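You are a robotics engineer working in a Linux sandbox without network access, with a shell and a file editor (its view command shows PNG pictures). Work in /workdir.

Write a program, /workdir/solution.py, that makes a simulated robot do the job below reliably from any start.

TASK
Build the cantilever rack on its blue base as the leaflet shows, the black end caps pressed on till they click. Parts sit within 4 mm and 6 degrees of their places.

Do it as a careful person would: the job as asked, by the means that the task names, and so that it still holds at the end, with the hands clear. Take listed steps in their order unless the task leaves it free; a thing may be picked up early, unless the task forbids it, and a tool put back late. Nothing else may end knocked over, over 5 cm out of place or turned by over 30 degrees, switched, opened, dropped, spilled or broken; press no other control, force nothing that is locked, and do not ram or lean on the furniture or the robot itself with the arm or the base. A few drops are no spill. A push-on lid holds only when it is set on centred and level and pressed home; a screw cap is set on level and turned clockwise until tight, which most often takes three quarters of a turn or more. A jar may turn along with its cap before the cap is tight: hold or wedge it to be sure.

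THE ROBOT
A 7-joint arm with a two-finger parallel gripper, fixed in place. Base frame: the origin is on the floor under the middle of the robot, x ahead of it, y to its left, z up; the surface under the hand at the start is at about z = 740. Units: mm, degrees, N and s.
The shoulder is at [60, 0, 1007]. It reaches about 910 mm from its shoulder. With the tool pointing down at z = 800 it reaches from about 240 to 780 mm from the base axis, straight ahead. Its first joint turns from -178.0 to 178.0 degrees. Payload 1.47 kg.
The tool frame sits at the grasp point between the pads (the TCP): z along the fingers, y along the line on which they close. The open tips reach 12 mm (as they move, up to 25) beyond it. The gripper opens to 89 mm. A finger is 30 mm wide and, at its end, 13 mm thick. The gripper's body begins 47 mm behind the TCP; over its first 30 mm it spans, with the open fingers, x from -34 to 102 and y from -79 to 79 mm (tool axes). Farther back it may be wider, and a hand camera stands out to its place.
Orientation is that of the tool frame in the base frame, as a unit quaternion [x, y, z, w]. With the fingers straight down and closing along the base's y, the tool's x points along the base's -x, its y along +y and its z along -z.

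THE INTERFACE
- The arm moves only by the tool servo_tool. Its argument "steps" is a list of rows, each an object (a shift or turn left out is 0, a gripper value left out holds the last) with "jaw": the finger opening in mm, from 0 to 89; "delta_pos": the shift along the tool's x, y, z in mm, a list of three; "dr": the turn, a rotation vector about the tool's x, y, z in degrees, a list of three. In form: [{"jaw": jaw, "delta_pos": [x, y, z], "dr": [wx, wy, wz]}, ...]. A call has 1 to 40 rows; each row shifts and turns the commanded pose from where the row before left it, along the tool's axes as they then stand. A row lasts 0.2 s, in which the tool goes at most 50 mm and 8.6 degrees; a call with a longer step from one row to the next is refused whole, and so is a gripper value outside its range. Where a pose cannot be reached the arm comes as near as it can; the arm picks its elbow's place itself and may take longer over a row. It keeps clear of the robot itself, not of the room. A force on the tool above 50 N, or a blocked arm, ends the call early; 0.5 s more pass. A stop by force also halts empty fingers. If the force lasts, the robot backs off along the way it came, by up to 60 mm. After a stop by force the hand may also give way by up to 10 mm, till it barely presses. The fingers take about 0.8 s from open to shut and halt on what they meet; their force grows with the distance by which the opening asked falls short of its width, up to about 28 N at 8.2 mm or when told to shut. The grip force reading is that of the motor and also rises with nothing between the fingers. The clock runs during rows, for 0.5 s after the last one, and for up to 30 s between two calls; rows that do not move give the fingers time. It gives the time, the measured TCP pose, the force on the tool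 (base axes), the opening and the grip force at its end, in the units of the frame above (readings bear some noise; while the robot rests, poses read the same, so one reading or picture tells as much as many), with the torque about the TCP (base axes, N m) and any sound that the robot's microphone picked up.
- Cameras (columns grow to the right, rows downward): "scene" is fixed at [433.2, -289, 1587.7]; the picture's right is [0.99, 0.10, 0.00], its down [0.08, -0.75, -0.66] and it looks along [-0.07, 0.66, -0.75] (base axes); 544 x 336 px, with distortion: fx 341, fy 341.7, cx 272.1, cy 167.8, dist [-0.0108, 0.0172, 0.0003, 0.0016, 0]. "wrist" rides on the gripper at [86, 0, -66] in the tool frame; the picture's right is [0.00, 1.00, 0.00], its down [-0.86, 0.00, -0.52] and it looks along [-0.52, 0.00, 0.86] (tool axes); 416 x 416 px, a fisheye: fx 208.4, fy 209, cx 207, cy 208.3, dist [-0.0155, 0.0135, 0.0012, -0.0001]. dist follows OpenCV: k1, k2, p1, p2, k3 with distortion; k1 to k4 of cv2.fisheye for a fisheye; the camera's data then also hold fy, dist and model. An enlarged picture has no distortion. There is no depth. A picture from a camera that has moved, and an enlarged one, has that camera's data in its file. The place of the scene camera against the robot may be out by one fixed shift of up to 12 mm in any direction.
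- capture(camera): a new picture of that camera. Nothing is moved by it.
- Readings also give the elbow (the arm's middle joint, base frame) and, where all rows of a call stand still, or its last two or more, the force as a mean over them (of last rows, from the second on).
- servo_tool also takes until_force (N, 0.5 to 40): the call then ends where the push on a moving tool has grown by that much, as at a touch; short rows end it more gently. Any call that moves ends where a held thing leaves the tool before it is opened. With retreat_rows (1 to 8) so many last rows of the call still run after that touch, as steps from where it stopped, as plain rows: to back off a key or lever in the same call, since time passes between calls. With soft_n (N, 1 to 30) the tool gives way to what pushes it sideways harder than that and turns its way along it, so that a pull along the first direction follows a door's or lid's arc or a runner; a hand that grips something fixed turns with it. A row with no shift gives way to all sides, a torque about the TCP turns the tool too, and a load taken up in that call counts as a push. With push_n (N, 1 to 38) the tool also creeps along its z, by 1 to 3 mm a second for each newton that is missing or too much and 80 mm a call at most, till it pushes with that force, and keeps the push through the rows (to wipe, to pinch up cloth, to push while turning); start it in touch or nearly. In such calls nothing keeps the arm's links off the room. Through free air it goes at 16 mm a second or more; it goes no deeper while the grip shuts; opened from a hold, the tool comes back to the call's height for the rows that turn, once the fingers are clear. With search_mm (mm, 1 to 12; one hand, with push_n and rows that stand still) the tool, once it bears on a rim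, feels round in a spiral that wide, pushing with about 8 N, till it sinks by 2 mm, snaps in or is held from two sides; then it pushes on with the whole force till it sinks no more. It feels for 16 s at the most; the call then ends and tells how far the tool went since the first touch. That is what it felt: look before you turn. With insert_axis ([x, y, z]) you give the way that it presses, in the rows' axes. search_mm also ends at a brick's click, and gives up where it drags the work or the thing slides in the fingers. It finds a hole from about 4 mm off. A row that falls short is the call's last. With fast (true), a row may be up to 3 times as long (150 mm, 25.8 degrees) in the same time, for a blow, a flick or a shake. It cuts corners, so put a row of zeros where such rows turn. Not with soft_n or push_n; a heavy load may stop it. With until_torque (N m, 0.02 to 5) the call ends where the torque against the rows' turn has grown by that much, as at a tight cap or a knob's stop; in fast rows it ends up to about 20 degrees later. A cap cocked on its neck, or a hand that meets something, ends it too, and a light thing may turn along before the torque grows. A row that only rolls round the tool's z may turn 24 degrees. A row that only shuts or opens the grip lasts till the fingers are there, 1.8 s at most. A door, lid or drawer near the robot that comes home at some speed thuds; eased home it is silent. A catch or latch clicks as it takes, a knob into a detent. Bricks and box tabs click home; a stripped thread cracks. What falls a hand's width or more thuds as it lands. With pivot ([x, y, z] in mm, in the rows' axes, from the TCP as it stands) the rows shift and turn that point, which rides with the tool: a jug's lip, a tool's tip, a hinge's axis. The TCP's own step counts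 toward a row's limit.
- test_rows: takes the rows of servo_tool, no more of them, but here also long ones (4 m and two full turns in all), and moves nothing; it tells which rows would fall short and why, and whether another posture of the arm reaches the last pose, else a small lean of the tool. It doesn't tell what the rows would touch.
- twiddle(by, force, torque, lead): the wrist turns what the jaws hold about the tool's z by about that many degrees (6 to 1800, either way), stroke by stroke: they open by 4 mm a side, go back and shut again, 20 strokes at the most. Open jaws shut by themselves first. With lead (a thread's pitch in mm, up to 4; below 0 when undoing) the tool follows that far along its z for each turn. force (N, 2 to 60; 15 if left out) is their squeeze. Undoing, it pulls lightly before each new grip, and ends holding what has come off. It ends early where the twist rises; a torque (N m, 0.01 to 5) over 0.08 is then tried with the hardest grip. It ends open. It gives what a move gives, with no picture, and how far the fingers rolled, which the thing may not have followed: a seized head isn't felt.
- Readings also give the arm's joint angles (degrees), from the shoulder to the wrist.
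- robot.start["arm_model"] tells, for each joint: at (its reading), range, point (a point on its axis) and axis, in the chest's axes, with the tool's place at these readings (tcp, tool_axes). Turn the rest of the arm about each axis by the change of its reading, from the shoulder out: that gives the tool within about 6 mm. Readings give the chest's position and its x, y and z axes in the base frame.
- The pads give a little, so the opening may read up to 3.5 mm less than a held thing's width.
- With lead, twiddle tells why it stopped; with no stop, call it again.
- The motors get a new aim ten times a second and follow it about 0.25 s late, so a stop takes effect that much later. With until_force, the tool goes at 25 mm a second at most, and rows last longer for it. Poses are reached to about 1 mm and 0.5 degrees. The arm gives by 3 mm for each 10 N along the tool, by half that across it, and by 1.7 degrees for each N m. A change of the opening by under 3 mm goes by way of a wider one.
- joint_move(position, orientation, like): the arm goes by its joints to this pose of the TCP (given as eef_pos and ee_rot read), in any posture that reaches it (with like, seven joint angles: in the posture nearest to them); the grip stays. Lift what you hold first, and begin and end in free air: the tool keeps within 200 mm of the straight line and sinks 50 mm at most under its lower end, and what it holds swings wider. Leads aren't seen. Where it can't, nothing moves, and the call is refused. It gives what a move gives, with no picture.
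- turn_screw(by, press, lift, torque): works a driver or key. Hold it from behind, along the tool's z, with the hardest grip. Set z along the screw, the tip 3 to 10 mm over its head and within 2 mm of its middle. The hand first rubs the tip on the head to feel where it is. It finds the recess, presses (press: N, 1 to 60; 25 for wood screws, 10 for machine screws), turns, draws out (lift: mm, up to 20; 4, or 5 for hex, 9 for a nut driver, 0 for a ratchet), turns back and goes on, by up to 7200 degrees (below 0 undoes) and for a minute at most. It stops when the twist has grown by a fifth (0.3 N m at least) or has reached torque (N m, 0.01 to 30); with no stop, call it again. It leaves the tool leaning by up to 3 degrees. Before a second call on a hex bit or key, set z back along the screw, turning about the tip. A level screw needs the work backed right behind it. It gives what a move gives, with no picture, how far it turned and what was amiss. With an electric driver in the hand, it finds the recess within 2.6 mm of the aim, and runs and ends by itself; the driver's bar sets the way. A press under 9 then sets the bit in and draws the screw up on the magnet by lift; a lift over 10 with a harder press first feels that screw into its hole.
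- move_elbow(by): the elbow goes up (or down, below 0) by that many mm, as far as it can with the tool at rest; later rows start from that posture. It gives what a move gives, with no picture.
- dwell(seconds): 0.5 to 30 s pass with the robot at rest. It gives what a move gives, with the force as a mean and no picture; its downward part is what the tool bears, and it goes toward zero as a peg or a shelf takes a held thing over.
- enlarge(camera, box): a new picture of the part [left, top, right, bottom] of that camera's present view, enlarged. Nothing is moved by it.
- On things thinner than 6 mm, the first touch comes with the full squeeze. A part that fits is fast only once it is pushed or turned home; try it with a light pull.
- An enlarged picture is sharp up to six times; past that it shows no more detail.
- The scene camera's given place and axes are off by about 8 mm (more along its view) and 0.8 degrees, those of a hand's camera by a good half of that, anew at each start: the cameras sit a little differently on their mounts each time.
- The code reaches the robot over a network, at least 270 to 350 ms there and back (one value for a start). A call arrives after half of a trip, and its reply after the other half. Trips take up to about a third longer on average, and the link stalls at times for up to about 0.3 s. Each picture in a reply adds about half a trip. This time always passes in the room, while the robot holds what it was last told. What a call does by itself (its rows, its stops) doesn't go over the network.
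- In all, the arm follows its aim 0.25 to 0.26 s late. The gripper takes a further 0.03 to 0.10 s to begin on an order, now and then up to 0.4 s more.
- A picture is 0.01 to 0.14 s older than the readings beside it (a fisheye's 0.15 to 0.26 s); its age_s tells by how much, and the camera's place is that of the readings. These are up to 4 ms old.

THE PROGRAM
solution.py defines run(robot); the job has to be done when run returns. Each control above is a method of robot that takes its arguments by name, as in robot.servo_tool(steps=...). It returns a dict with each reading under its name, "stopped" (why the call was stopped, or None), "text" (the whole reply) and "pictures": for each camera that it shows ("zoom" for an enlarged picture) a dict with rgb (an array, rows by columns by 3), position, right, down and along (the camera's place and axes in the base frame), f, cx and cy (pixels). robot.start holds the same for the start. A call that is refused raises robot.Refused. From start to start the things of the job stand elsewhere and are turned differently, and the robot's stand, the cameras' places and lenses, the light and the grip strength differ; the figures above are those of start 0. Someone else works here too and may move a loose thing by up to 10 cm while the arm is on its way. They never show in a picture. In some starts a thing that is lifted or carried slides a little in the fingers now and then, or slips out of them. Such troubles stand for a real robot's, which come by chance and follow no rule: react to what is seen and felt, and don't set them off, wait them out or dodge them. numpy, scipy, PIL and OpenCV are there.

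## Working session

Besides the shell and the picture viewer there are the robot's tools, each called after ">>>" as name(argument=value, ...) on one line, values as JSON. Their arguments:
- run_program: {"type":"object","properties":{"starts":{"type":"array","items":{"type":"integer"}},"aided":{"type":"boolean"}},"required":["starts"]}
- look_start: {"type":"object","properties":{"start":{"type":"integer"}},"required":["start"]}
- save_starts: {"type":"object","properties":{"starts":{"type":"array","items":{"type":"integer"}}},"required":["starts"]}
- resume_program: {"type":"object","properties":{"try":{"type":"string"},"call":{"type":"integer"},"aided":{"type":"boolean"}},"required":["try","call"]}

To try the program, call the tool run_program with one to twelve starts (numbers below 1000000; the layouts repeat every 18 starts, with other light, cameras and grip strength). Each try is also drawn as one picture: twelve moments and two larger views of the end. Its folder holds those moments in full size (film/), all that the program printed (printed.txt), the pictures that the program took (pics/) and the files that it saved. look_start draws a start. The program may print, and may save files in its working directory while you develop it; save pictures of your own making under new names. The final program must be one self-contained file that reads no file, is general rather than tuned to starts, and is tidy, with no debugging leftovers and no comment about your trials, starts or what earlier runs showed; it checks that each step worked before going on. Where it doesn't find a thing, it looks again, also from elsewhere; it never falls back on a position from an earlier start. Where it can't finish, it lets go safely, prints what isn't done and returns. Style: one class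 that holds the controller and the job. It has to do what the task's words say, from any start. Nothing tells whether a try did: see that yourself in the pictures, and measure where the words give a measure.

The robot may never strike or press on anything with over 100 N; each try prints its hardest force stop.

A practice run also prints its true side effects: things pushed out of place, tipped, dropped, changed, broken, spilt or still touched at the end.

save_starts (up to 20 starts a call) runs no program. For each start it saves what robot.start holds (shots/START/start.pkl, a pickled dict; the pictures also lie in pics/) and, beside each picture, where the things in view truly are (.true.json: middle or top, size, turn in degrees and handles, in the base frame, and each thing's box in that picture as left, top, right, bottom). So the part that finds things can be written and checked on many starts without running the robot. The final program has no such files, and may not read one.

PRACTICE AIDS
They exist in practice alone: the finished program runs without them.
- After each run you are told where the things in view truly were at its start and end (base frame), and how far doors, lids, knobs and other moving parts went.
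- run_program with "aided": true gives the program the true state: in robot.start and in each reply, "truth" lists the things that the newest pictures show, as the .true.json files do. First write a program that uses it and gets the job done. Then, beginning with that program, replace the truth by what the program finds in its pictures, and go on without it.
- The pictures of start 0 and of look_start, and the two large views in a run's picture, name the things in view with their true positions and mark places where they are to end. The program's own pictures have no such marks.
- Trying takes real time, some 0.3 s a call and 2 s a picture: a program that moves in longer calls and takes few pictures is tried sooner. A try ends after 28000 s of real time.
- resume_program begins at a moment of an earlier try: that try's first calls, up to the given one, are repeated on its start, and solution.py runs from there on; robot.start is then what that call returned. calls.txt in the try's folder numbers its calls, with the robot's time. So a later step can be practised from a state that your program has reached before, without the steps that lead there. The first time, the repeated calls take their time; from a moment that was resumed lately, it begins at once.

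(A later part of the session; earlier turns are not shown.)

>>> run_program(starts=[180,181,184,187,189,190,191,193], aided=true)

```text
start 180: the program ran to its end; ended at 1276 s after 739 calls; force stops 0; side effects: none; picture: runs/027_start180/film.png
truly, at the start (base frame, mm): blue rack base middle [262.0, 375.0, 771.0], turned -48.0 degrees; blue upright middle [705.0, 274.0, 860.0], turned -17.0 degrees; blue upright middle [602.0, 323.0, 878.0], turned -112.0 degrees; orange arm middle [-5.0, 618.0, 774.0], turned -61.0 degrees; yellow stop pin middle [468.0, 388.0, 759.0], turned 28.0 degrees; orange arm middle [22.0, 569.0, 774.0], turned -61.0 degrees; yellow stop pin middle [413.0, 37.0, 759.0], turned 177.0 degrees; orange arm middle [-58.0, 664.0, 750.0], turned 149.0 degrees; yellow stop pin middle [350.0, 108.0, 759.0], turned -162.0 degrees; orange arm middle [137.0, 704.0, 773.0], turned -37.0 degrees; yellow stop pin middle [294.0, 203.0, 759.0], turned 148.0 degrees; orange arm middle [147.0, 567.0, 774.0], turned -15.0 degrees; yellow stop pin middle [621.0, 149.0, 759.0], turned -17.0 degrees; orange arm middle [-12.0, 469.0, 746.0], turned 153.0 degrees; yellow stop pin middle [528.0, 181.0, 759.0], turned -156.0 degrees; green back tie middle [433.0, 483.0, 762.0], turned 80.0 degrees
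truly, at the end (base frame, mm): blue rack base middle [262.0, 375.0, 771.0], turned -48.0 degrees; blue upright middle [239.0, 474.0, 882.0], turned -48.0 degrees; blue upright middle [358.0, 340.0, 882.0], turned -48.0 degrees; orange arm middle [193.0, 433.0, 876.0], turned -48.0 degrees; yellow stop pin middle [163.0, 407.0, 979.0], turned -34.0 degrees; orange arm middle [313.0, 299.0, 798.0], turned -48.0 degrees; yellow stop pin middle [163.0, 407.0, 901.0], turned 7.0 degrees; orange arm middle [312.0, 298.0, 954.0], turned -48.0 degrees; yellow stop pin middle [282.0, 272.0, 979.0], turned 133.0 degrees; orange arm middle [194.0, 434.0, 798.0], turned -48.0 degrees; orange arm middle [312.0, 299.0, 876.0], turned -48.0 degrees; yellow stop pin middle [164.0, 407.0, 823.0], turned -66.0 degrees; orange arm middle [192.0, 433.0, 954.0], turned -48.0 degrees; green back tie middle [315.0, 421.0, 817.0], turned -48.0 degrees; green back tie middle [314.0, 420.0, 917.0], turned -48.0 degrees; black end cap middle [238.0, 473.0, 1004.0], turned 132.0 degrees
The rack is built.
165 real 922 cpu 95

start 181: the program ran to its end; ended at 1365 s after 766 calls; force stops 0; side effects: none; picture: runs/027_start181/film.png
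truly, at the start (base frame, mm): blue rack base middle [398.0, 310.0, 771.0], turned -41.0 degrees; blue upright middle [443.0, 121.0, 860.0], turned -152.0 degrees; blue upright middle [685.0, 326.0, 860.0], turned -179.0 degrees; orange arm middle [310.0, 548.0, 774.0], turned -99.0 degrees; yellow stop pin middle [704.0, 66.0, 759.0], turned 174.0 degrees; orange arm middle [104.0, 547.0, 750.0], turned -123.0 degrees; yellow stop pin middle [336.0, 186.0, 759.0], turned -77.0 degrees; orange arm middle [109.0, 456.0, 750.0], turned -147.0 degrees; yellow stop pin middle [396.0, 150.0, 759.0], turned -122.0 degrees; orange arm middle [187.0, 592.0, 750.0], turned -63.0 degrees; yellow stop pin middle [567.0, 283.0, 759.0], turned 25.0 degrees; orange arm middle [297.0, 717.0, 750.0], turned -95.0 degrees; yellow stop pin middle [627.0, -94.0, 759.0], turned 103.0 degrees; orange arm middle [390.0, 482.0, 760.0], turned -74.0 degrees; yellow stop pin middle [609.0, -18.0, 759.0], turned 84.0 degrees; green back tie middle [498.0, 405.0, 762.0], turned -35.0 degrees
truly, at the end (base frame, mm): blue rack base middle [398.0, 311.0, 771.0], turned -41.0 degrees; blue upright middle [498.0, 289.0, 882.0], turned -41.0 degrees; blue upright middle [362.0, 406.0, 882.0], turned -41.0 degrees; orange arm middle [459.0, 243.0, 798.0], turned -41.0 degrees; yellow stop pin middle [295.0, 330.0, 901.0], turned -77.0 degrees; orange arm middle [321.0, 360.0, 876.0], turned -41.0 degrees; yellow stop pin middle [295.0, 329.0, 979.0], turned 162.0 degrees; orange arm middle [322.0, 360.0, 798.0], turned -41.0 degrees; yellow stop pin middle [431.0, 212.0, 901.0], turned -102.0 degrees; orange arm middle [458.0, 242.0, 876.0], turned -41.0 degrees; yellow stop pin middle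 [432.0, 211.0, 979.0], turned -58.0 degrees; orange arm middle [321.0, 358.0, 954.0], turned -41.0 degrees; yellow stop pin middle [433.0, 213.0, 823.0], turned 121.0 degrees; orange arm middle [458.0, 241.0, 954.0], turned -41.0 degrees; yellow stop pin middle [296.0, 330.0, 823.0], turned 169.0 degrees; green back tie middle [443.0, 363.0, 917.0], turned -41.0 degrees
The rack is built.
162 real 1014 cpu 101

start 184: the program ran to its end; ended at 1330 s after 779 calls; force stops 0; side effects: none; picture: runs/027_start184/film.png
truly, at the start (base frame, mm): blue rack base middle [245.0, 393.0, 771.0], turned -11.0 degrees; blue upright middle [683.0, 520.0, 860.0], turned 31.0 degrees; blue upright middle [517.0, 502.0, 878.0], turned -161.0 degrees; orange arm middle [-59.0, 323.0, 755.0], turned 99.0 degrees; yellow stop pin middle [455.0, 469.0, 759.0], turned 1.0 degrees; orange arm middle [15.0, 476.0, 765.0], turned 5.0 degrees; yellow stop pin middle [487.0, 296.0, 759.0], turned 9.0 degrees; orange arm middle [-21.0, 585.0, 755.0], turned -106.0 degrees; yellow stop pin middle [400.0, 526.0, 759.0], turned -33.0 degrees; orange arm middle [-119.0, 392.0, 750.0], turned 103.0 degrees; yellow stop pin middle [646.0, 412.0, 759.0], turned 142.0 degrees; orange arm middle [-104.0, 470.0, 750.0], turned 45.0 degrees; yellow stop pin middle [570.0, 311.0, 759.0], turned 17.0 degrees; orange arm middle [92.0, 604.0, 763.0], turned 102.0 degrees; yellow stop pin middle [397.0, 287.0, 759.0], turned -52.0 degrees; green back tie middle [412.0, 665.0, 747.0], turned -90.0 degrees
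truly, at the end (base frame, mm): blue rack base middle [245.0, 393.0, 771.0], turned -11.0 degrees; blue upright middle [342.0, 425.0, 882.0], turned -11.0 degrees; blue upright middle [165.0, 458.0, 882.0], turned -11.0 degrees; orange arm middle [332.0, 365.0, 798.0], turned -11.0 degrees; yellow stop pin middle [324.0, 325.0, 979.0], turned -122.0 degrees; orange arm middle [154.0, 396.0, 954.0], turned -11.0 degrees; yellow stop pin middle [146.0, 360.0, 823.0], turned 151.0 degrees; orange arm middle [154.0, 397.0, 876.0], turned -11.0 degrees; yellow stop pin middle [147.0, 357.0, 979.0], turned -68.0 degrees; orange arm middle [154.0, 398.0, 798.0], turned -11.0 degrees; yellow stop pin middle [324.0, 325.0, 901.0], turned -124.0 degrees; orange arm middle [331.0, 364.0, 876.0], turned -11.0 degrees; yellow stop pin middle [146.0, 359.0, 901.0], turned 131.0 degrees; orange arm middle [331.0, 363.0, 954.0], turned -11.0 degrees; yellow stop pin middle [325.0, 325.0, 823.0], turned -2.0 degrees; green back tie middle [257.0, 461.0, 917.0], turned -11.0 degrees
The rack is built.
160 real 932 cpu 89

start 187: the program ran to its end; ended at 1459 s after 823 calls; force stops 0; side effects: none; picture: runs/027_start187/film.png
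truly, at the start (base frame, mm): blue rack base middle [360.0, 361.0, 771.0], turned -179.0 degrees; blue upright middle [619.0, 167.0, 860.0], turned 34.0 degrees; blue upright middle [417.0, 220.0, 860.0], turned -35.0 degrees; orange arm middle [395.0, 727.0, 750.0], turned 158.0 degrees; yellow stop pin middle [347.0, 236.0, 759.0], turned -126.0 degrees; orange arm middle [331.0, 600.0, 759.0], turned 47.0 degrees; yellow stop pin middle [705.0, 169.0, 759.0], turned 107.0 degrees; orange arm middle [396.0, 574.0, 774.0], turned 27.0 degrees; yellow stop pin middle [636.0, 0.0, 759.0], turned 122.0 degrees; orange arm middle [519.0, 676.0, 750.0], turned 6.0 degrees; yellow stop pin middle [388.0, 7.0, 759.0], turned -144.0 degrees; orange arm middle [522.0, 569.0, 774.0], turned -90.0 degrees; yellow stop pin middle [680.0, 341.0, 759.0], turned -68.0 degrees; orange arm middle [523.0, 513.0, 774.0], turned -90.0 degrees; yellow stop pin middle [461.0, -135.0, 759.0], turned 179.0 degrees; green back tie middle [513.0, 323.0, 762.0], turned 95.0 degrees
truly, at the end (base frame, mm): blue rack base middle [360.0, 361.0, 771.0], turned -179.0 degrees; blue upright middle [271.0, 310.0, 882.0], turned -179.0 degrees; blue upright middle [452.0, 314.0, 882.0], turned -179.0 degrees; orange arm middle [270.0, 373.0, 954.0], turned -179.0 degrees; yellow stop pin middle [269.0, 412.0, 979.0], turned -7.0 degrees; orange arm middle [450.0, 377.0, 954.0], turned -179.0 degrees; yellow stop pin middle [269.0, 412.0, 901.0], turned 37.0 degrees; orange arm middle [451.0, 376.0, 876.0], turned -179.0 degrees; yellow stop pin middle [450.0, 415.0, 823.0], turned 16.0 degrees; orange arm middle [270.0, 372.0, 876.0], turned -179.0 degrees; yellow stop pin middle [449.0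, 416.0, 979.0], turned 91.0 degrees; orange arm middle [451.0, 375.0, 798.0], turned -179.0 degrees; yellow stop pin middle [450.0, 416.0, 901.0], turned 147.0 degrees; orange arm middle [270.0, 371.0, 798.0], turned -179.0 degrees; yellow stop pin middle [269.0, 411.0, 823.0], turned 96.0 degrees; green back tie middle [362.0, 293.0, 917.0], turned -179.0 degrees
The rack is built.
173 real 986 cpu 88

start 189: the program ran to its end; ended at 1519 s after 846 calls; force stops 0; side effects: none; picture: runs/027_start189/film.png
truly, at the start (base frame, mm): blue rack base middle [312.0, 279.0, 771.0], turned 44.0 degrees; blue upright middle [420.0, 190.0, 860.0], turned 157.0 degrees; blue upright middle [752.0, 353.0, 763.0], turned 137.0 degrees; orange arm middle [112.0, 417.0, 755.0], turned 136.0 degrees; yellow stop pin middle [584.0, 57.0, 759.0], turned 31.0 degrees; orange arm middle [231.0, 487.0, 755.0], turned -132.0 degrees; yellow stop pin middle [510.0, -29.0, 759.0], turned 83.0 degrees; orange arm middle [199.0, 354.0, 750.0], turned 111.0 degrees; yellow stop pin middle [648.0, 24.0, 759.0], turned -143.0 degrees; orange arm middle [223.0, 706.0, 750.0], turned 22.0 degrees; yellow stop pin middle [534.0, 271.0, 759.0], turned 150.0 degrees; orange arm middle [172.0, 603.0, 759.0], turned 131.0 degrees; yellow stop pin middle [681.0, 53.0, 759.0], turned 10.0 degrees; orange arm middle [292.0, 551.0, 759.0], turned 148.0 degrees; yellow stop pin middle [328.0, 445.0, 759.0], turned -126.0 degrees; green back tie middle [431.0, 403.0, 762.0], turned -45.0 degrees
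truly, at the end (base frame, mm): blue rack base middle [312.0, 279.0, 771.0], turned 44.0 degrees; blue upright middle [343.0, 377.0, 882.0], turned 44.0 degrees; blue upright middle [213.0, 252.0, 882.0], turned 44.0 degrees; orange arm middle [386.0, 333.0, 798.0], turned 44.0 degrees; yellow stop pin middle [413.0, 304.0, 901.0], turned 107.0 degrees; orange arm middle [255.0, 208.0, 798.0], turned 44.0 degrees; yellow stop pin middle [413.0, 303.0, 979.0], turned -87.0 degrees; orange arm middle [386.0, 332.0, 876.0], turned 44.0 degrees; orange arm middle [257.0, 207.0, 954.0], turned 44.0 degrees; yellow stop pin middle [284.0, 179.0, 901.0], turned -166.0 degrees; orange arm middle [256.0, 208.0, 876.0], turned 44.0 degrees; yellow stop pin middle [282.0, 180.0, 823.0], turned 38.0 degrees; orange arm middle [386.0, 332.0, 954.0], turned 44.0 degrees; yellow stop pin middle [285.0, 179.0, 979.0], turned -144.0 degrees; green back tie middle [265.0, 329.0, 917.0], turned 44.0 degrees; green back tie middle [263.0, 330.0, 817.0], turned 44.0 degrees
The rack is built.
184 real 1115 cpu 123

start 190: the program ran to its end; ended at 1515 s after 827 calls; force stops 0; side effects: none; picture: runs/027_start190/film.png
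truly, at the start (base frame, mm): blue rack base middle [403.0, 304.0, 771.0], turned -45.0 degrees; blue upright middle [656.0, 102.0, 860.0], turned 112.0 degrees; blue upright middle [693.0, 396.0, 860.0], turned 97.0 degrees; orange arm middle [119.0, 461.0, 770.0], turned 152.0 degrees; yellow stop pin middle [731.0, 38.0, 759.0], turned -105.0 degrees; orange arm middle [137.0, 601.0, 750.0], turned 53.0 degrees; yellow stop pin middle [703.0, 11.0, 759.0], turned 6.0 degrees; orange arm middle [242.0, 436.0, 759.0], turned 147.0 degrees; yellow stop pin middle [318.0, 212.0, 759.0], turned -103.0 degrees; orange arm middle [289.0, 625.0, 770.0], turned -7.0 degrees; yellow stop pin middle [474.0, 76.0, 759.0], turned 82.0 degrees; orange arm middle [632.0, 481.0, 750.0], turned 11.0 degrees; yellow stop pin middle [441.0, 125.0, 759.0], turned 162.0 degrees; orange arm middle [53.0, 541.0, 750.0], turned -129.0 degrees; yellow stop pin middle [396.0, 137.0, 759.0], turned -84.0 degrees; green back tie middle [479.0, 409.0, 762.0], turned -50.0 degrees
truly, at the end (base frame, mm): blue rack base middle [403.0, 304.0, 771.0], turned -45.0 degrees; blue upright middle [374.0, 402.0, 882.0], turned -45.0 degrees; blue upright middle [501.0, 275.0, 882.0], turned -45.0 degrees; orange arm middle [459.0, 232.0, 798.0], turned -45.0 degrees; yellow stop pin middle [303.0, 332.0, 823.0], turned -44.0 degrees; orange arm middle [331.0, 358.0, 876.0], turned -45.0 degrees; yellow stop pin middle [431.0, 204.0, 823.0], turned 122.0 degrees; orange arm middle [330.0, 358.0, 954.0], turned -45.0 degrees; yellow stop pin middle [429.0, 203.0, 979.0], turned -147.0 degrees; orange arm middle [331.0, 359.0, 798.0], turned -45.0 degrees; yellow stop pin middle [430.0, 204.0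, 901.0], turned 168.0 degrees; orange arm middle [457.0, 231.0, 954.0], turned -45.0 degrees; yellow stop pin middle [303.0, 330.0, 901.0], turned 27.0 degrees; orange arm middle [458.0, 231.0, 876.0], turned -45.0 degrees; yellow stop pin middle [302.0, 330.0, 979.0], turned -115.0 degrees; green back tie middle [452.0, 352.0, 917.0], turned -45.0 degrees
The rack is built.
171 real 1070 cpu 133

start 191: the program ran to its end; ended at 2241 s after 1450 calls; force stops 0; side effects: none; picture: runs/027_start191/film.png
truly, at the start (base frame, mm): blue rack base middle [350.0, -270.0, 771.0], turned -90.0 degrees; blue upright middle [447.0, -416.0, 860.0], turned -9.0 degrees; blue upright middle [661.0, -377.0, 764.0], turned 179.0 degrees; orange arm middle [498.0, -138.0, 760.0], turned -72.0 degrees; yellow stop pin middle [236.0, -619.0, 759.0], turned -164.0 degrees; orange arm middle [217.0, -136.0, 750.0], turned -8.0 degrees; yellow stop pin middle [475.0, -658.0, 759.0], turned -12.0 degrees; orange arm middle [281.0, -87.0, 759.0], turned 71.0 degrees; yellow stop pin middle [239.0, -653.0, 759.0], turned -21.0 degrees; orange arm middle [470.0, 51.0, 770.0], turned 51.0 degrees; yellow stop pin middle [495.0, -418.0, 759.0], turned -163.0 degrees; orange arm middle [356.0, 96.0, 750.0], turned -87.0 degrees; yellow stop pin middle [239.0, -358.0, 759.0], turned 144.0 degrees; orange arm middle [516.0, -90.0, 771.0], turned -99.0 degrees; yellow stop pin middle [412.0, -573.0, 759.0], turned -170.0 degrees; green back tie middle [478.0, -269.0, 762.0], turned -95.0 degrees
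truly, at the end (base frame, mm): blue rack base middle [350.0, -270.0, 771.0], turned -90.0 degrees; blue upright middle [399.0, -180.0, 882.0], turned -90.0 degrees; blue upright middle [399.0, -360.0, 882.0], turned -90.0 degrees; orange arm middle [336.0, -360.0, 954.0], turned -90.0 degrees; yellow stop pin middle [299.0, -180.0, 823.0], turned -107.0 degrees; orange arm middle [337.0, -360.0, 876.0], turned -90.0 degrees; yellow stop pin middle [475.0, -658.0, 759.0], turned -12.0 degrees; orange arm middle [281.0, -87.0, 759.0], turned 65.0 degrees; yellow stop pin middle [299.0, -360.0, 823.0], turned -68.0 degrees; orange arm middle [338.0, -360.0, 798.0], turned -90.0 degrees; yellow stop pin middle [495.0, -418.0, 759.0], turned -163.0 degrees; orange arm middle [337.0, -180.0, 876.0], turned -90.0 degrees; yellow stop pin middle [298.0, -181.0, 901.0], turned 159.0 degrees; orange arm middle [338.0, -180.0, 798.0], turned -90.0 degrees; yellow stop pin middle [297.0, -360.0, 901.0], turned 161.0 degrees; green back tie middle [419.0, -270.0, 917.0], turned -90.0 degrees
Not done. Still to be fitted: arm, pin, pin, cap, cap.
388 real 1408 cpu 137

start 193: the program ran to its end; ended at 3249 s after 1838 calls; force stops 0; side effects: none; picture: runs/027_start193/film.png
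truly, at the start (base frame, mm): blue rack base middle [277.0, 412.0, 771.0], turned -1.0 degrees; blue upright middle [557.0, 466.0, 860.0], turned 159.0 degrees; blue upright middle [665.0, 439.0, 860.0], turned -164.0 degrees; orange arm middle [-104.0, 425.0, 755.0], turned 92.0 degrees; yellow stop pin middle [678.0, 288.0, 759.0], turned 169.0 degrees; yellow stop pin middle [447.0, 661.0, 759.0], turned -71.0 degrees; yellow stop pin middle [309.0, 294.0, 759.0], turned 41.0 degrees; orange arm middle [12.0, 548.0, 762.0], turned -161.0 degrees; yellow stop pin middle [532.0, 313.0, 759.0], turned -90.0 degrees; orange arm middle [-129.0, 527.0, 750.0], turned 174.0 degrees; yellow stop pin middle [609.0, 394.0, 759.0], turned -126.0 degrees; orange arm middle [102.0, 533.0, 762.0], turned 140.0 degrees; yellow stop pin middle [366.0, 288.0, 759.0], turned -92.0 degrees; green back tie middle [271.0, 534.0, 762.0], turned -1.0 degrees; green back tie middle [335.0, 668.0, 747.0], turned -56.0 degrees; black end cap middle [581.0, 294.0, 750.0], turned 52.0 degrees
truly, at the end (base frame, mm): blue rack base middle [277.0, 412.0, 771.0], turned -2.0 degrees; blue upright middle [188.0, 463.0, 882.0], turned -2.0 degrees; blue upright middle [368.0, 459.0, 882.0], turned -1.0 degrees; orange arm middle [367.0, 397.0, 798.0], turned -1.0 degrees; yellow stop pin middle [186.0, 362.0, 901.0], turned -164.0 degrees; orange arm middle [187.0, 400.0, 954.0], turned -2.0 degrees; yellow stop pin middle [366.0, 357.0, 979.0], turned -30.0 degrees; orange arm middle [186.0, 402.0, 798.0], turned -2.0 degrees; yellow stop pin middle [186.0, 361.0, 979.0], turned -45.0 degrees; orange arm middle [367.0, 396.0, 954.0], turned -1.0 degrees; yellow stop pin middle [366.0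, 357.0, 901.0], turned -39.0 degrees; orange arm middle [367.0, 397.0, 876.0], turned -1.0 degrees; yellow stop pin middle [366.0, 358.0, 823.0], turned 5.0 degrees; orange arm middle [187.0, 401.0, 876.0], turned -2.0 degrees; yellow stop pin middle [186.0, 362.0, 823.0], turned -34.0 degrees; green back tie middle [279.0, 481.0, 817.0], turned -2.0 degrees
Not done. Still to be fitted: cap.
470 real 2213 cpu 374
```

```bash
cd /workdir/dev; cat lg.sh; cat lr.sh; ./lg.sh 027_start191 "STUCK|ODD|REFUSED|search|errand|UNSEAT|examine|inspect|SLID|END|shoved|holder" 160 | cut -c1-200 | tail -120
```

```text
#!/bin/bash
# lg.sh run pattern [width]
for d in /workdir/runs/$1*; do echo "== ${d##*/}"; grep -hE "$2" $d/log.txt | sed 's/  */ /g; s/\[ /[/g; s/ \]/]/g; s/\. / /g; s/\.\]/]/g' | cut -c1-${3:-150}; done
#!/bin/bash
# lr.sh run from to [width]
awk -v a=$2 -v b=$3 '$1>=a && $1<=b' /workdir/runs/$1*/log.txt | sed 's/  */ /g; s/\[ /[/g; s/ \]/]/g; s/\. / /g; s/\.\]/]/g' | cut -c1-${4:-170}
== 027_start191
165 252s grip upright SLID [-1.5 -0.1 6.9 -2.3] 0.32 0.65 0.78 T[0 0.6 -0] tilt 92/92 G[16 -6 32]
182 269s search [611.9 -389 747.2] []
193 279s STUCK the fingers met something on their way to the upright
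202 286s search [355.9 224.1 790.5] []
221 302s STUCK the upright slipped out of the fingers
230 309s search [305.7 208.2 780.8] []
368 451s search [498.6 -136.9 760.8] []
411 496s search [516.2 -88.9 770.8] []
512 596s grip arm SLID [8.6 -0 8.2 0.1] 0.33 0.96 0.62 T[-0.5 -0.4 0.5] tilt 15/15 G[4 0 51]
534 617s examine arm [0.2 0.6 -0 0.8 0.7 0.1] 0.58 True T[1.2 0.9 0.6] tilt 1/1
541 623s holder arm holder 0.34 0.51 False [0.6 0.2]
589 668s holder pin holder 0.0 0.0 False [0 0]
652 748s search [281.7 -86.3 758.8] ['arm']
770 843s search [282 -86 758.3] ['arm']
888 940s search [282.1 -86.1 758.5] ['arm']
1006 1037s search [281.9 -86.1 758] ['arm']
1147 1151s REFUSED 1147 joint_move it found no way there; nothing moved [-83 46 -0 77 54 133 132]
1171 1174s examine arm [0.5 -0.7 -1.1 1.1 0.9 -0.3] 0.5 False T[0.9 0.1 0] tilt 2/1
1189 1190s search [282.2 -86.1 758.7] ['arm']
1298 1274s search [492 -414 767] []
1317 1294s search [282 -86.1 758.4] ['arm']
1429 1386s search [498 -420 753] []
1447 1405s search [282.2 -86.1 758.5] ['arm']
1447 1405s END ['arm']
```

View /workdir/runs/027_start191/film.png

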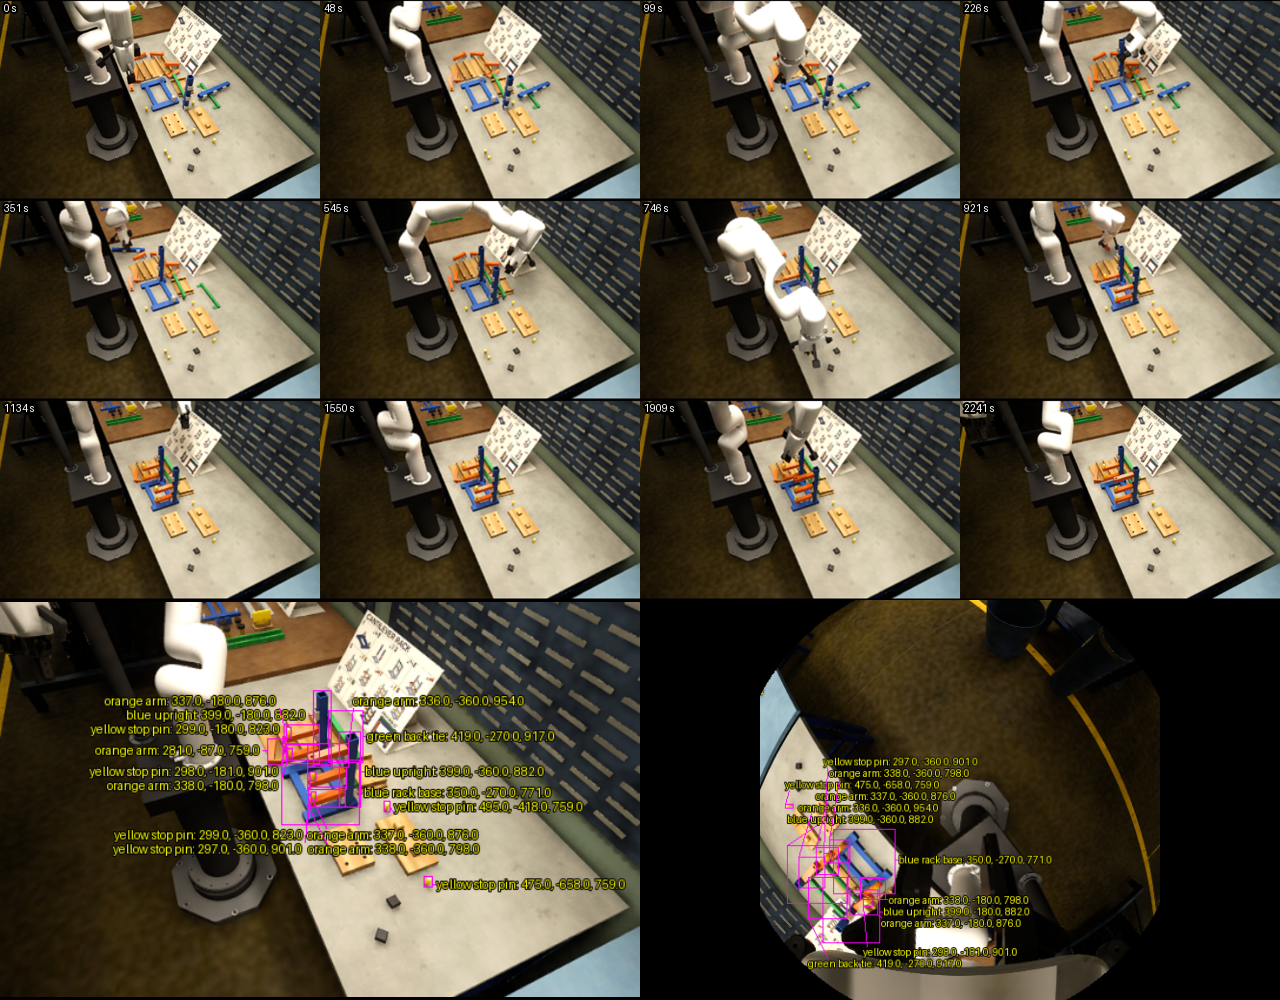

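```bash
cd /workdir/dev; ./lr.sh 027_start191 0 130 200 | grep -vE "^[0-9]+ [0-9]+s (move|route)" | head -60; echo ...; ./lr.sh 027_start191 640 790 200 | head -50
```

```text
116 119s mount [1.9 -4 7.1 -0.1 -0.2 -0.2] T[0.9 0.8 0.1] tilt 0/0
116 182s stock [] [('cap', array([377., -668., 750]), ''), ('cap', array([313., -727., 749]), '')]
116 192s plan upright 3.0 [448 -415 860] [0 6 19] [-0 -0.7 -0.7] [-36 17 -0 119 -67 44 -64] 
125 207s confirm upright [-0.4 -0.9 -0.8 -0.2 -0 1.9] 0.8 [1 0.9] T[0.4 -0.3 -0.8] tilt 0/0
129 209s trim 3 [-0.1 -0.3 0.2] [0.1 -0.2 -0.1]
130 210s took [-0.4 -0.1 0.1 0.1 -0.2 -0.1] 25.0 27.6
...
642 738s confirm arm [0.4 0.9 -0.5 0.2 -0.5 -0.1] 0.6 [1 0.1] T[0.7 -0.3 -0.6] tilt 90/90
652 748s search [281.7 -86.3 758.8] ['arm']
753 826s stock [] [('cap', array([377., -668., 750]), ''), ('cap', array([313., -727., 749]), '')]
753 826s plan arm 13.3 [282 -86 758] [-22 -5 13] [0.7 0.7 -0] [12 0 -0 160 -44 59 160] 
760 832s confirm arm [-0.1 1 -0.2 0.2 -0.2 -0.8] 0.62 [1 0.1] T[0.8 0 -0.6] tilt 90/90
770 843s search [282 -86 758.3] ['arm']
```

```bash
cd /workdir/dev; ./lg.sh 027_start193 "STUCK|ODD|REFUSED|search|errand|UNSEAT|examine|inspect|SLID|END|shoved|holder" 160 | cut -c1-200 | tail -120
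```

```text
== 027_start193
115 194s errand tie [335 668.4 747.2]
139 227s errand arm [101.5 533.6 761.4]
159 266s search [127.4 528.4 761.8] []
159 267s errand arm [11.9 548.8 762.7]
180 299s search [42 544.7 762.6] []
180 300s errand arm [58.7 309.9 755.1]
257 405s REFUSED 257 joint_move it found no way there; nothing moved [44 37 0 67 21 97 44]
291 461s grip tie SLID [1.6 -0.4 1.6 -1.4] 0.67 0.86 0.92 T[0.1 -1.1 2.5] tilt 91/91 G[76 1 67]
316 484s grip tie SLID [-5.8 -0.6 -0.5 1.6] 0.55 0.72 0.86 T[0.2 -0.1 1.4] tilt 91/90 G[-41 -1 33]
341 506s REFUSED 341 joint_move it found no way there; nothing moved [60 46 0 33 6 103 -110]
346 510s grip tie SLID [-0.8 -0.3 -1.1 3.3] 0.48 0.62 0.84 T[0.3 0.6 -1.9] tilt 3/3 G[-36 -1 37]
348 513s REFUSED 348 joint_move it found no way there; nothing moved [10 64 -0 56 92 79 -119]
401 576s STUCK the tie slipped out of the fingers
410 584s search [-216.8 461.1 777.9] []
451 629s REFUSED 451 joint_move it found no way there; nothing moved [65 30 -1 68 27 89 -124]
464 665s STUCK the tie did not go home
481 679s holder arm holder 0.0 0.0 False [0 -0]
537 743s holder pin holder 0.0 0.0 False [0 0]
692 915s holder pin holder 0.42 0.58 False [-0.4 -1]
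754 993s holder arm holder 0.23 0.23 False [0.4 -0]
825 1074s inspect [0.7 -0.3 0 -0 0 -0.3] 0.62 True T[0.3 0.3 0.5] tilt 0/0
826 1075s REFUSED 826 joint_move it found no way there; nothing moved [73 30 44 111 -50 121 -116]
904 1151s examine pin [0.6 -1.9 -0.7 1.4 0.5 -34.2] 0.46 True T[0.4 -0.3 1.2] tilt 2/1
911 1156s holder pin holder 0.0 0.0 False [0 0]
922 1169s grip cap SLID [1.1 -0.5 1.4 3.6] 0.54 0.89 0.67 
934 1182s inspect [0.5 -0.1 0 0 -0 -0.3] 0.7 True T[0 0.4 0.5] tilt 0/0
935 1184s ODD {'heard': 'thud'}
935 1184s STUCK the cap slipped out of the fingers
944 1192s search [276.4 334.5 1074.7] ['cap']
1051 1316s search [84 894 774] ['cap']
1060 1325s search [162 864 795] ['cap']
1069 1333s search [288 870 795] ['cap']
1079 1342s search [486 792 846] ['cap']
1083 1377s search [-186 258 1016] ['cap']
1091 1392s holder upright holder 0.0 0.0 False [0 0]
1103 1407s grip cap SLID [-10 -0 6.5 6.8] 0.60 0.73 0.51 T?
1112 1421s STUCK the cap did not go home
1120 1433s STUCK the cap did not go home
1136 1452s holder arm holder 0.0 0.0 False [-0 -0]
1157 1478s inspect [0.6 -0.2 0 0 -0 -0.3] 0.66 True T[0.1 0.3 0.5] tilt 0/0
1170 1495s inspect [0.5 -0.2 -0 0 -0 -0.3] 0.68 True T[0 0.3 0.5] tilt 0/0
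1173 1499s grip cap SLID [1.3 -0.5 0.4 2.4] 0.52 0.88 0.77 T?
1179 1524s ODD {'heard': 'snap'}
1288 1639s search [108 876 746] ['cap']
1298 1648s search [888 330 746] ['cap']
1308 1668s search [-54 252 781] ['cap']
1317 1676s search [282 390 1016] ['cap']
1326 1684s search [216 342 976] ['cap']
1432 1776s search [888 324 746] ['cap']
1442 1785s search [84 894 795] ['cap']
1451 1798s search [-54 252 795] ['cap']
1462 1811s search [-270 462 1016] ['cap']
1473 1820s search [504 774 956] ['cap']
1580 1935s search [888 330 746] []
1580 1935s errand cap [900.2 335.7 749.4]
1690 2048s search [888 330 746] []
1690 2049s errand cap [900.1 336.6 749.5]
1806 2176s search [888 336 746] ['cap']
1816 2194s search [-222 378 976] ['cap']
1825 2202s search [-96 372 1016] ['cap']
1835 2210s search [534 762 966] ['cap']
1835 2210s END ['cap']
```

```bash
cd /workdir/dev; cat src/k_job.py
```

```text
    # ------------------------------------------------------------ keeping track

    def is_gone(self, thing, views, least):
        """Whether so many of these views show the spot of a thing well, and most of those show it bare."""
        area, right, _ = self.coverage(thing.kind, thing.pose, self.sights(views, thing.kind, thing.pose, thing)).T
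        well = area > 0.1 * SHAPES[thing.kind].area.sum()
        return well.sum() >= least and (right < 0.3 * area)[well].mean() > 0.5

    def is_seated(self, thing, views):
        """Whether these views show a part of the rack at its seat."""
        kind, seat = thing.kind, seat_of(thing.slot)
        sights = self.sights(views, kind, thing.pose, thing)
        pose, share = self.fit(kind, thing.pose, sights, (4, 3, 2), rack_play(kind))
        area, right, _ = self.coverage(kind, pose, sights).T
        off = difference(seat, pose)
        LOG('seated', kind, off, round(share, 2), right / (area + 1), TRUTH(kind, pose))
        return share > SEATED[kind] and (right > 0.5 * area + 20).any() and np.linalg.norm(off[:3]) < 3.5

    def unseat(self, thing):
        LOG('UNSEAT', thing.kind)
        thing.slot.part = thing.slot = None

    def examine(self, thing):
        """Look closely at a part of the rack that bears no other; loosen it or strike it off if it is out of place."""
        kind, seat = thing.kind, seat_of(thing.slot)
        if any(bearer is thing.slot for other in self.rack() for bearer, _ in other.slot.seats):
            return
        self.empty_hand()
        views = self.look_round(seat[:3, 3], SHAPES[kind].reach + 35, 3, distances=(240, 320, 400), leans=(35, 50, 65))
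        sights = self.sights(views, kind, seat, thing)
        labels = self.unclaimed(views, SHAPES[kind].colours[0], thing)
        fits = [self.appraise(kind, seat @ shift(z=rise), sights, labels, (4, 3, 2), thing)
                for rise in np.arange(0, DEPTHS[kind] + 4, 5)]
        best = max(fits, key=lambda fit: fit.score)
        off = difference(seat, best.pose)
        LOG('examine', kind, off, round(best.share, 2), best.sound, TRUTH(kind, best.pose))
        if best.sound and best.share > max(SEATED[kind], 0.5):
            if np.linalg.norm(off[:3]) > 3.7 or misfit(thing.slot, best.pose) > 7:
                thing.pose = best.pose
                self.unseat(thing)
        elif self.is_gone(thing, views, 2) if kind in SYMMETRIES else len(views) > 1 and best.share < 0.45:
            self.forget(thing)

    def inspect(self, things):
        """Look the rack over, find it anew if it has been moved, and examine those of these parts that look amiss."""
        base, rack = self.steps[0][0].part, self.rack()
        views = self.look_round(base.pose[:3, 3] + 110 * UP, 260, 3, distances=(440, 520), leans=(36, 48))
        labels = self.unclaimed(views, BLUE, base)
        best = None
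        for poses in ([base.pose], None):
            if not (best and best.sound and best.share > 0.6):
                fits = [self.appraise('base', pose, self.sights(views, 'base', pose, *rack), labels, (12, 8, 5, 3, 2))
                        for pose in poses or self.flat_poses(views, self.unclaimed(views, BLUE, *rack), 'base')]
                best = max(fits + [best] * bool(best), key=lambda fit: fit.score * fit.sound)
        LOG('inspect', difference(base.pose, best.pose), round(best.share, 2), best.sound, TRUTH('base', best.pose))
        change = np.linalg.norm(difference(base.pose, best.pose)) * best.sound
        if change > 1.5:
            self.move_in_rack(base, best.pose)
        if change > 6:
            self.doubt_near(base.pose @ SHAPES['base'].boxes, 10)
            for thing in self.loose():
                thing.judged = False
        for thing in things[::-1]:
            if thing is not base and not self.is_seated(thing, views):
                self.examine(thing)

    def missing(self):
        return [kind for kind in PARTS if len(self.all_of(kind)) < SHAPES[kind].count]

    def shortfall(self):
        return sum(SHAPES[kind].count - len(self.all_of(kind)) for kind in PARTS)

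    def update(self, views):
        """Strike off what these views show to be gone, and find in them what is missing; gives the unclear spots."""
        self.things = [thing for thing in self.things
                       if thing.slot or thing is self.held or thing.kind == 'leaflet' or not self.is_gone(thing, views, 2)]
        self.find_holders(views)
        for slot in self.open_slots():
            if slot.kind in self.missing():
                self.find_in_place(views, slot)
        unclear = [(kind, spot) for heights in (np.arange(6, 62, 7), np.arange(66, 280, 10))
                   for kind in self.missing() for spot in self.find(views, kind, heights)]
        self.find_holders(views)
        self.adopt()
        return unclear

    def find_in_place(self, views, slot):
        """A part that slipped out over its place may have dropped into it."""
        kind, seat = slot.kind, seat_of(slot)
        labels = self.unclaimed(views, SHAPES[kind].colours[0])
        fit = self.appraise(kind, seat, self.sights(views, kind, seat), labels, (4, 3, 2))
        if fit.sound and fit.share > 0.5:
            self.add(kind, fit.pose)

    def adopt(self):
        """Count as fitted the loose parts that are seen to sit in the open places. A cap has to be heard."""
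        for slot in self.open_slots():
            for thing in self.loose(slot.kind):
                if slot.kind != 'cap' and not slot.part and misfit(slot, thing.pose) < 3.5:
                    thing.slot, slot.part, thing.pose = slot, thing, seat_of(slot)

    def search(self, spot, reach=210):
        """Look round a spot where things may have changed, and find anew the loose part that was there."""
        views = self.look_round(np.r_[spot[:2], TABLE_Z + max(30, (spot[2] - TABLE_Z) / 2)], reach, 3,
                                distances=(300 + reach / 2, 380 + reach / 2))
        stale = [thing for thing in self.loose() if np.linalg.norm(thing.pose[:3, 3] - spot) < 5 and len(views) > 1]
        self.things = [thing for thing in self.things if thing not in stale]
        self.follow_holders(views, spot, reach / 2)
        self.update(views)
        LOG('search', spot, self.missing())

    def look_everywhere(self):
        self.surveys += 1
        self.rejected = []
        self.take_stock(self.survey(self.overview(*azimuth(self.table.top[:3, 3]) + np.array([-22, 22])), True))
        self.unfound = self.shortfall()

    def overview(self, *headings):
        """Wide pictures from high up, in these directions."""
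        return [view for heading in sorted(headings, key=lambda angle: abs(angle - self.joints[0]))
                for view in self.look(np.r_[SHOULDER[:2], TABLE_Z] + 540 * turn(z=heading)[:3, 0], 900,
                                      distances=(620, 660), leans=(6, 14, 22))]

    def patches(self, wide, everywhere):
        """The middles of a few patches that cover the table where the wide views show things, or everywhere."""
        painted = np.isin(np.arange(CLAIMED + 1), (BLUE, GREEN, ORANGE, YELLOW, BLACK, WOOD))
        busy = self.likelihood(wide, self.unclaimed(wide, GREY), painted, *self.over_table([12]))[..., 0] > 0.3
        cells = self.table.cells
        usable = (self.table.inset > 22) & (radius(cells) < 860)
        for leaflet in self.all_of('leaflet'):
            usable &= box_distance(cells.reshape(-1, 3), leaflet.pose @ LEAFLET_BACK).min(1).reshape(usable.shape) > 25
        todo = np.float32(usable * (busy + 0.02 * everywhere))
        middles = []
        while len(middles) < 10 and todo.sum() > 3:
            i, j = np.unravel_index((cv2.GaussianBlur(todo, (0, 0), 85 / CELL) * usable).argmax(), todo.shape)
            covered = np.linalg.norm(cells - cells[i, j], axis=2) < 175
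            if todo[covered].sum() < 3:
                break
            middles.append(cells[i, j])
            todo[covered] = 0
        return middles

    def survey(self, wide, everywhere):
        """Picture the table patch by patch, from three sides each."""
        way = np.sign(azimuth(self.table.top[:3, 3]) - self.joints[0] + 0.01)
        return [view for middle in sorted(self.patches(wide, everywhere), key=lambda middle: way * azimuth(middle))
                for view in self.look_round(middle + 30 * UP, 215, 3, distances=(420, 480))]

    def take_stock(self, views):
        """Find what is missing in these views, and look more closely at the spots that they leave unclear."""
        visited = []
        for kind, spot in self.update(views):
            if kind in self.missing() and len(visited) < 5 and all(np.linalg.norm((spot - other)[:2]) > 70 for other in visited):
                visited.append(spot)
                self.search(spot, 150)
        LOG('stock', self.missing(), [(t.kind, t.pose[:3, 3].round(), TRUTH(t.kind, t.pose)) for t in self.all_of('cap')])

    def view_leaflet(self, views):
        """Find the leaflet in these views, and picture it from there until more views no longer change its place."""
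        more, before = [], np.zeros(3)
        for _ in range(3):
            for leaflet in self.find_leaflet(views + more):
                middle = moved(leaflet.pose, SHAPES['leaflet'].centre[None])[0]
                if np.linalg.norm(middle - before) < 50:
                    return more
                more += self.look_round(middle, 330, 2, distances=(420, 500), leans=(36, 48))
                before = middle
        return more

    def explore(self):
        """Find the table and all that stands on it, keeping above everything until that is done."""
        self.glide(shift(z=max(1120 - self.tool[2, 3], 10)) @ self.tool)
        wide = self.overview(azimuth(self.tool[:3, 3]))
        self.map_table(wide)
        wide += self.overview(*azimuth(self.table.top[:3, 3]) + np.array([-22, 22]))
        self.map_table(wide)
        views, base = [], None
        while not base:
            if len(views) > 45:
                raise Stuck('the base is not in sight')
            views += self.survey(wide, bool(views))
            views += self.view_leaflet(wide + views)
            base = self.place_base(views)
        for roll in (90, -90):
            views += self.look(base.pose[:3, 3], 150, views[-1:], distances=(380, 460), rolls=(roll,))
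        base.pose = self.calibrate(base.pose, views, (6, 4, 3, 2, 2))
        base.slot, self.steps[0][0].part = self.steps[0][0], base
        LOG('mount', difference(CAMERA, self.mount), TRUTH('base', base.pose))
        self.map_table(wide + views)
        self.take_stock(views)
        if self.shortfall():
            self.look_everywhere()
        self.reserved = np.zeros((0, 4, 4))

    # ------------------------------------------------------------ the job

    def open_slots(self):
        """The places of the leaflet's first unfinished step that are still empty."""
        return next(filter(None, ([slot for slot in step if not slot.part] for step in self.steps)), [])

    def plan_ahead(self, kind, sources, goals):
        """A plan that will still be good when the rack has grown up to its last part of this kind."""
        slots = [slot for step in self.steps for slot in step]
        last = max(k for k, slot in enumerate(slots) if slot.kind == kind)
        reserved = self.reserved
        self.reserved = np.concatenate([reserved] + [seat_of(slot) @ SHAPES[slot.kind].boxes
                                                     for slot in slots[:last + 1] if not slot.part])
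        move = self.plan(kind, sources, [], goals)
        self.reserved = reserved
        return move

    def is_cut_off(self, thing):
        """Whether a part would be hard to take once the rack has grown, or would topple when its neighbour is taken."""
        thing.judged = True
        if thing.kind == 'pin' and abs(thing.pose[2, 3] - TABLE_Z - 19) < 3 and abs(thing.pose[2, 2]) > 0.95:
            if set(self.loose_near(thing.pose @ SHAPES['pin'].boxes, 6, thing)) - set(self.loose('pin', 'cap')):
                return True
        things, stations = self.things, self.stations(thing.kind)
        self.things = [other for other in things if other is thing or other not in self.loose()]
        move = self.plan_ahead(thing.kind, self.sources(thing, False), stations)
        self.things = things
        return not move or move.cost > 20

    def blocker(self, boxes, planner):
        """The loose part near these boxes that has to go, along with any nearer ones, before there is a plan."""
        things = self.things
        gaps = {other: clearance((other.pose @ SHAPES[other.kind].boxes)[None], boxes, 300)[0] - 100 * (other.kind == 'upright')
                for other in self.loose() if not other.stays and other not in self.errands}
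        try:
            for other in sorted(gaps, key=gaps.get)[:5]:
                self.things = [thing for thing in self.things if thing is not other]
                if gaps[other] < 80 and planner():
                    return other
            return None
        finally:
            self.things = things

    def run_errand(self, thing):
        """Make a move towards having this part lie in the open: take it, make room for it, or push it."""
        for planner, act in ((self.plan_aside, self.take), (self.plan_shove, self.shove), (self.plan_push, self.take)):
            move = planner(thing)
            SHOW(move if act == self.take else None)
            if move:
                return act(move)
            other = self.blocker(thing.pose @ SHAPES[thing.kind].boxes, lambda: planner(thing))
            if other:
                return self.errands.append(other)
        thing.stays = True
        return self.errands.pop()

    def fetch(self, slots):
        """Make a move towards having a part for one of these places in the hand, and tell whether there was one."""
        kind = slots[0].kind
        things = self.loose(kind)

        def planner():
            return self.plan_from(self.loose(kind), self.stations(kind), self.goals(slots))

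        move = planner()
        SHOW(move)
        if move:
            self.take(move)
            return True
        errand = next((thing for thing in things if not thing.stays), None)
        if things and not errand:
            errand = self.blocker(np.concatenate([seat_of(slot) @ SHAPES[kind].boxes for slot in slots]), planner)
        if errand:
            self.errands.append(errand)
        elif self.surveys < 6:
            self.things = [thing for thing in self.things if thing not in self.loose()]
            self.look_everywhere()
        else:
            return False
        return True

    def advance(self):
        """Make the next move of the job, and tell whether there was one."""
        slots = self.open_slots()
        self.errands = [thing for thing in self.errands if thing in self.things]
        for thing in self.loose():
            if not (thing.judged or self.held or self.doubts or self.errands) and self.is_cut_off(thing):
                LOG('errand', thing.kind, thing.pose[:3, 3])
                self.errands.append(thing)
        kind = slots[0].kind if slots else None
        self.unfound = min(self.unfound, self.shortfall())
        if self.held:
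            wanted = self.held.kind == kind and self.held not in self.errands and not self.held.unsure
            move = wanted and self.plan(kind, [], self.stations(kind), self.goals(slots))
            SHOW(move)
            if not move:
                self.put_away()
            elif move.site.slot:
                self.fit_in(move)
            else:
                self.set_down(move)
        elif self.doubts:
            self.search(self.doubts.pop())
        elif self.shortfall() > self.unfound and self.surveys < 4:
            self.look_everywhere()
        elif not slots:
            self.inspect(self.rack())
            return bool(self.open_slots())
        elif self.errands:
            self.run_errand(self.errands[-1])
        else:
            return self.fetch(slots)
        return True

    def build(self):
        troubles = 0
        for _ in range(250):
            try:
                if troubles > 25 or not self.advance():
                    break
            except Stuck as trouble:
                LOG('STUCK', trouble)
                troubles += 1
        LOG('END', [slot.kind for slot in self.open_slots()])

    def finish(self):
        """Set down what is still held, and take the hand up and away."""
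        for step in (self.empty_hand, lambda: self.overview(self.joints[0])):
            try:
                step()
            except (Stuck, self.robot.Refused) as trouble:
                print(f'Trouble: {trouble}.')

    def run(self):
        try:
            self.explore()
            self.build()
        except (Stuck, self.robot.Refused) as trouble:
            print(f'Trouble: {trouble}.')
        self.finish()
        left = [slot.kind for step in self.steps[1:] for slot in step if not slot.part]
        print(f"Not done. Still to be fitted: {', '.join(left)}." if left else 'The rack is built.')


def run(robot):
    RackBuilder(robot).run()
```

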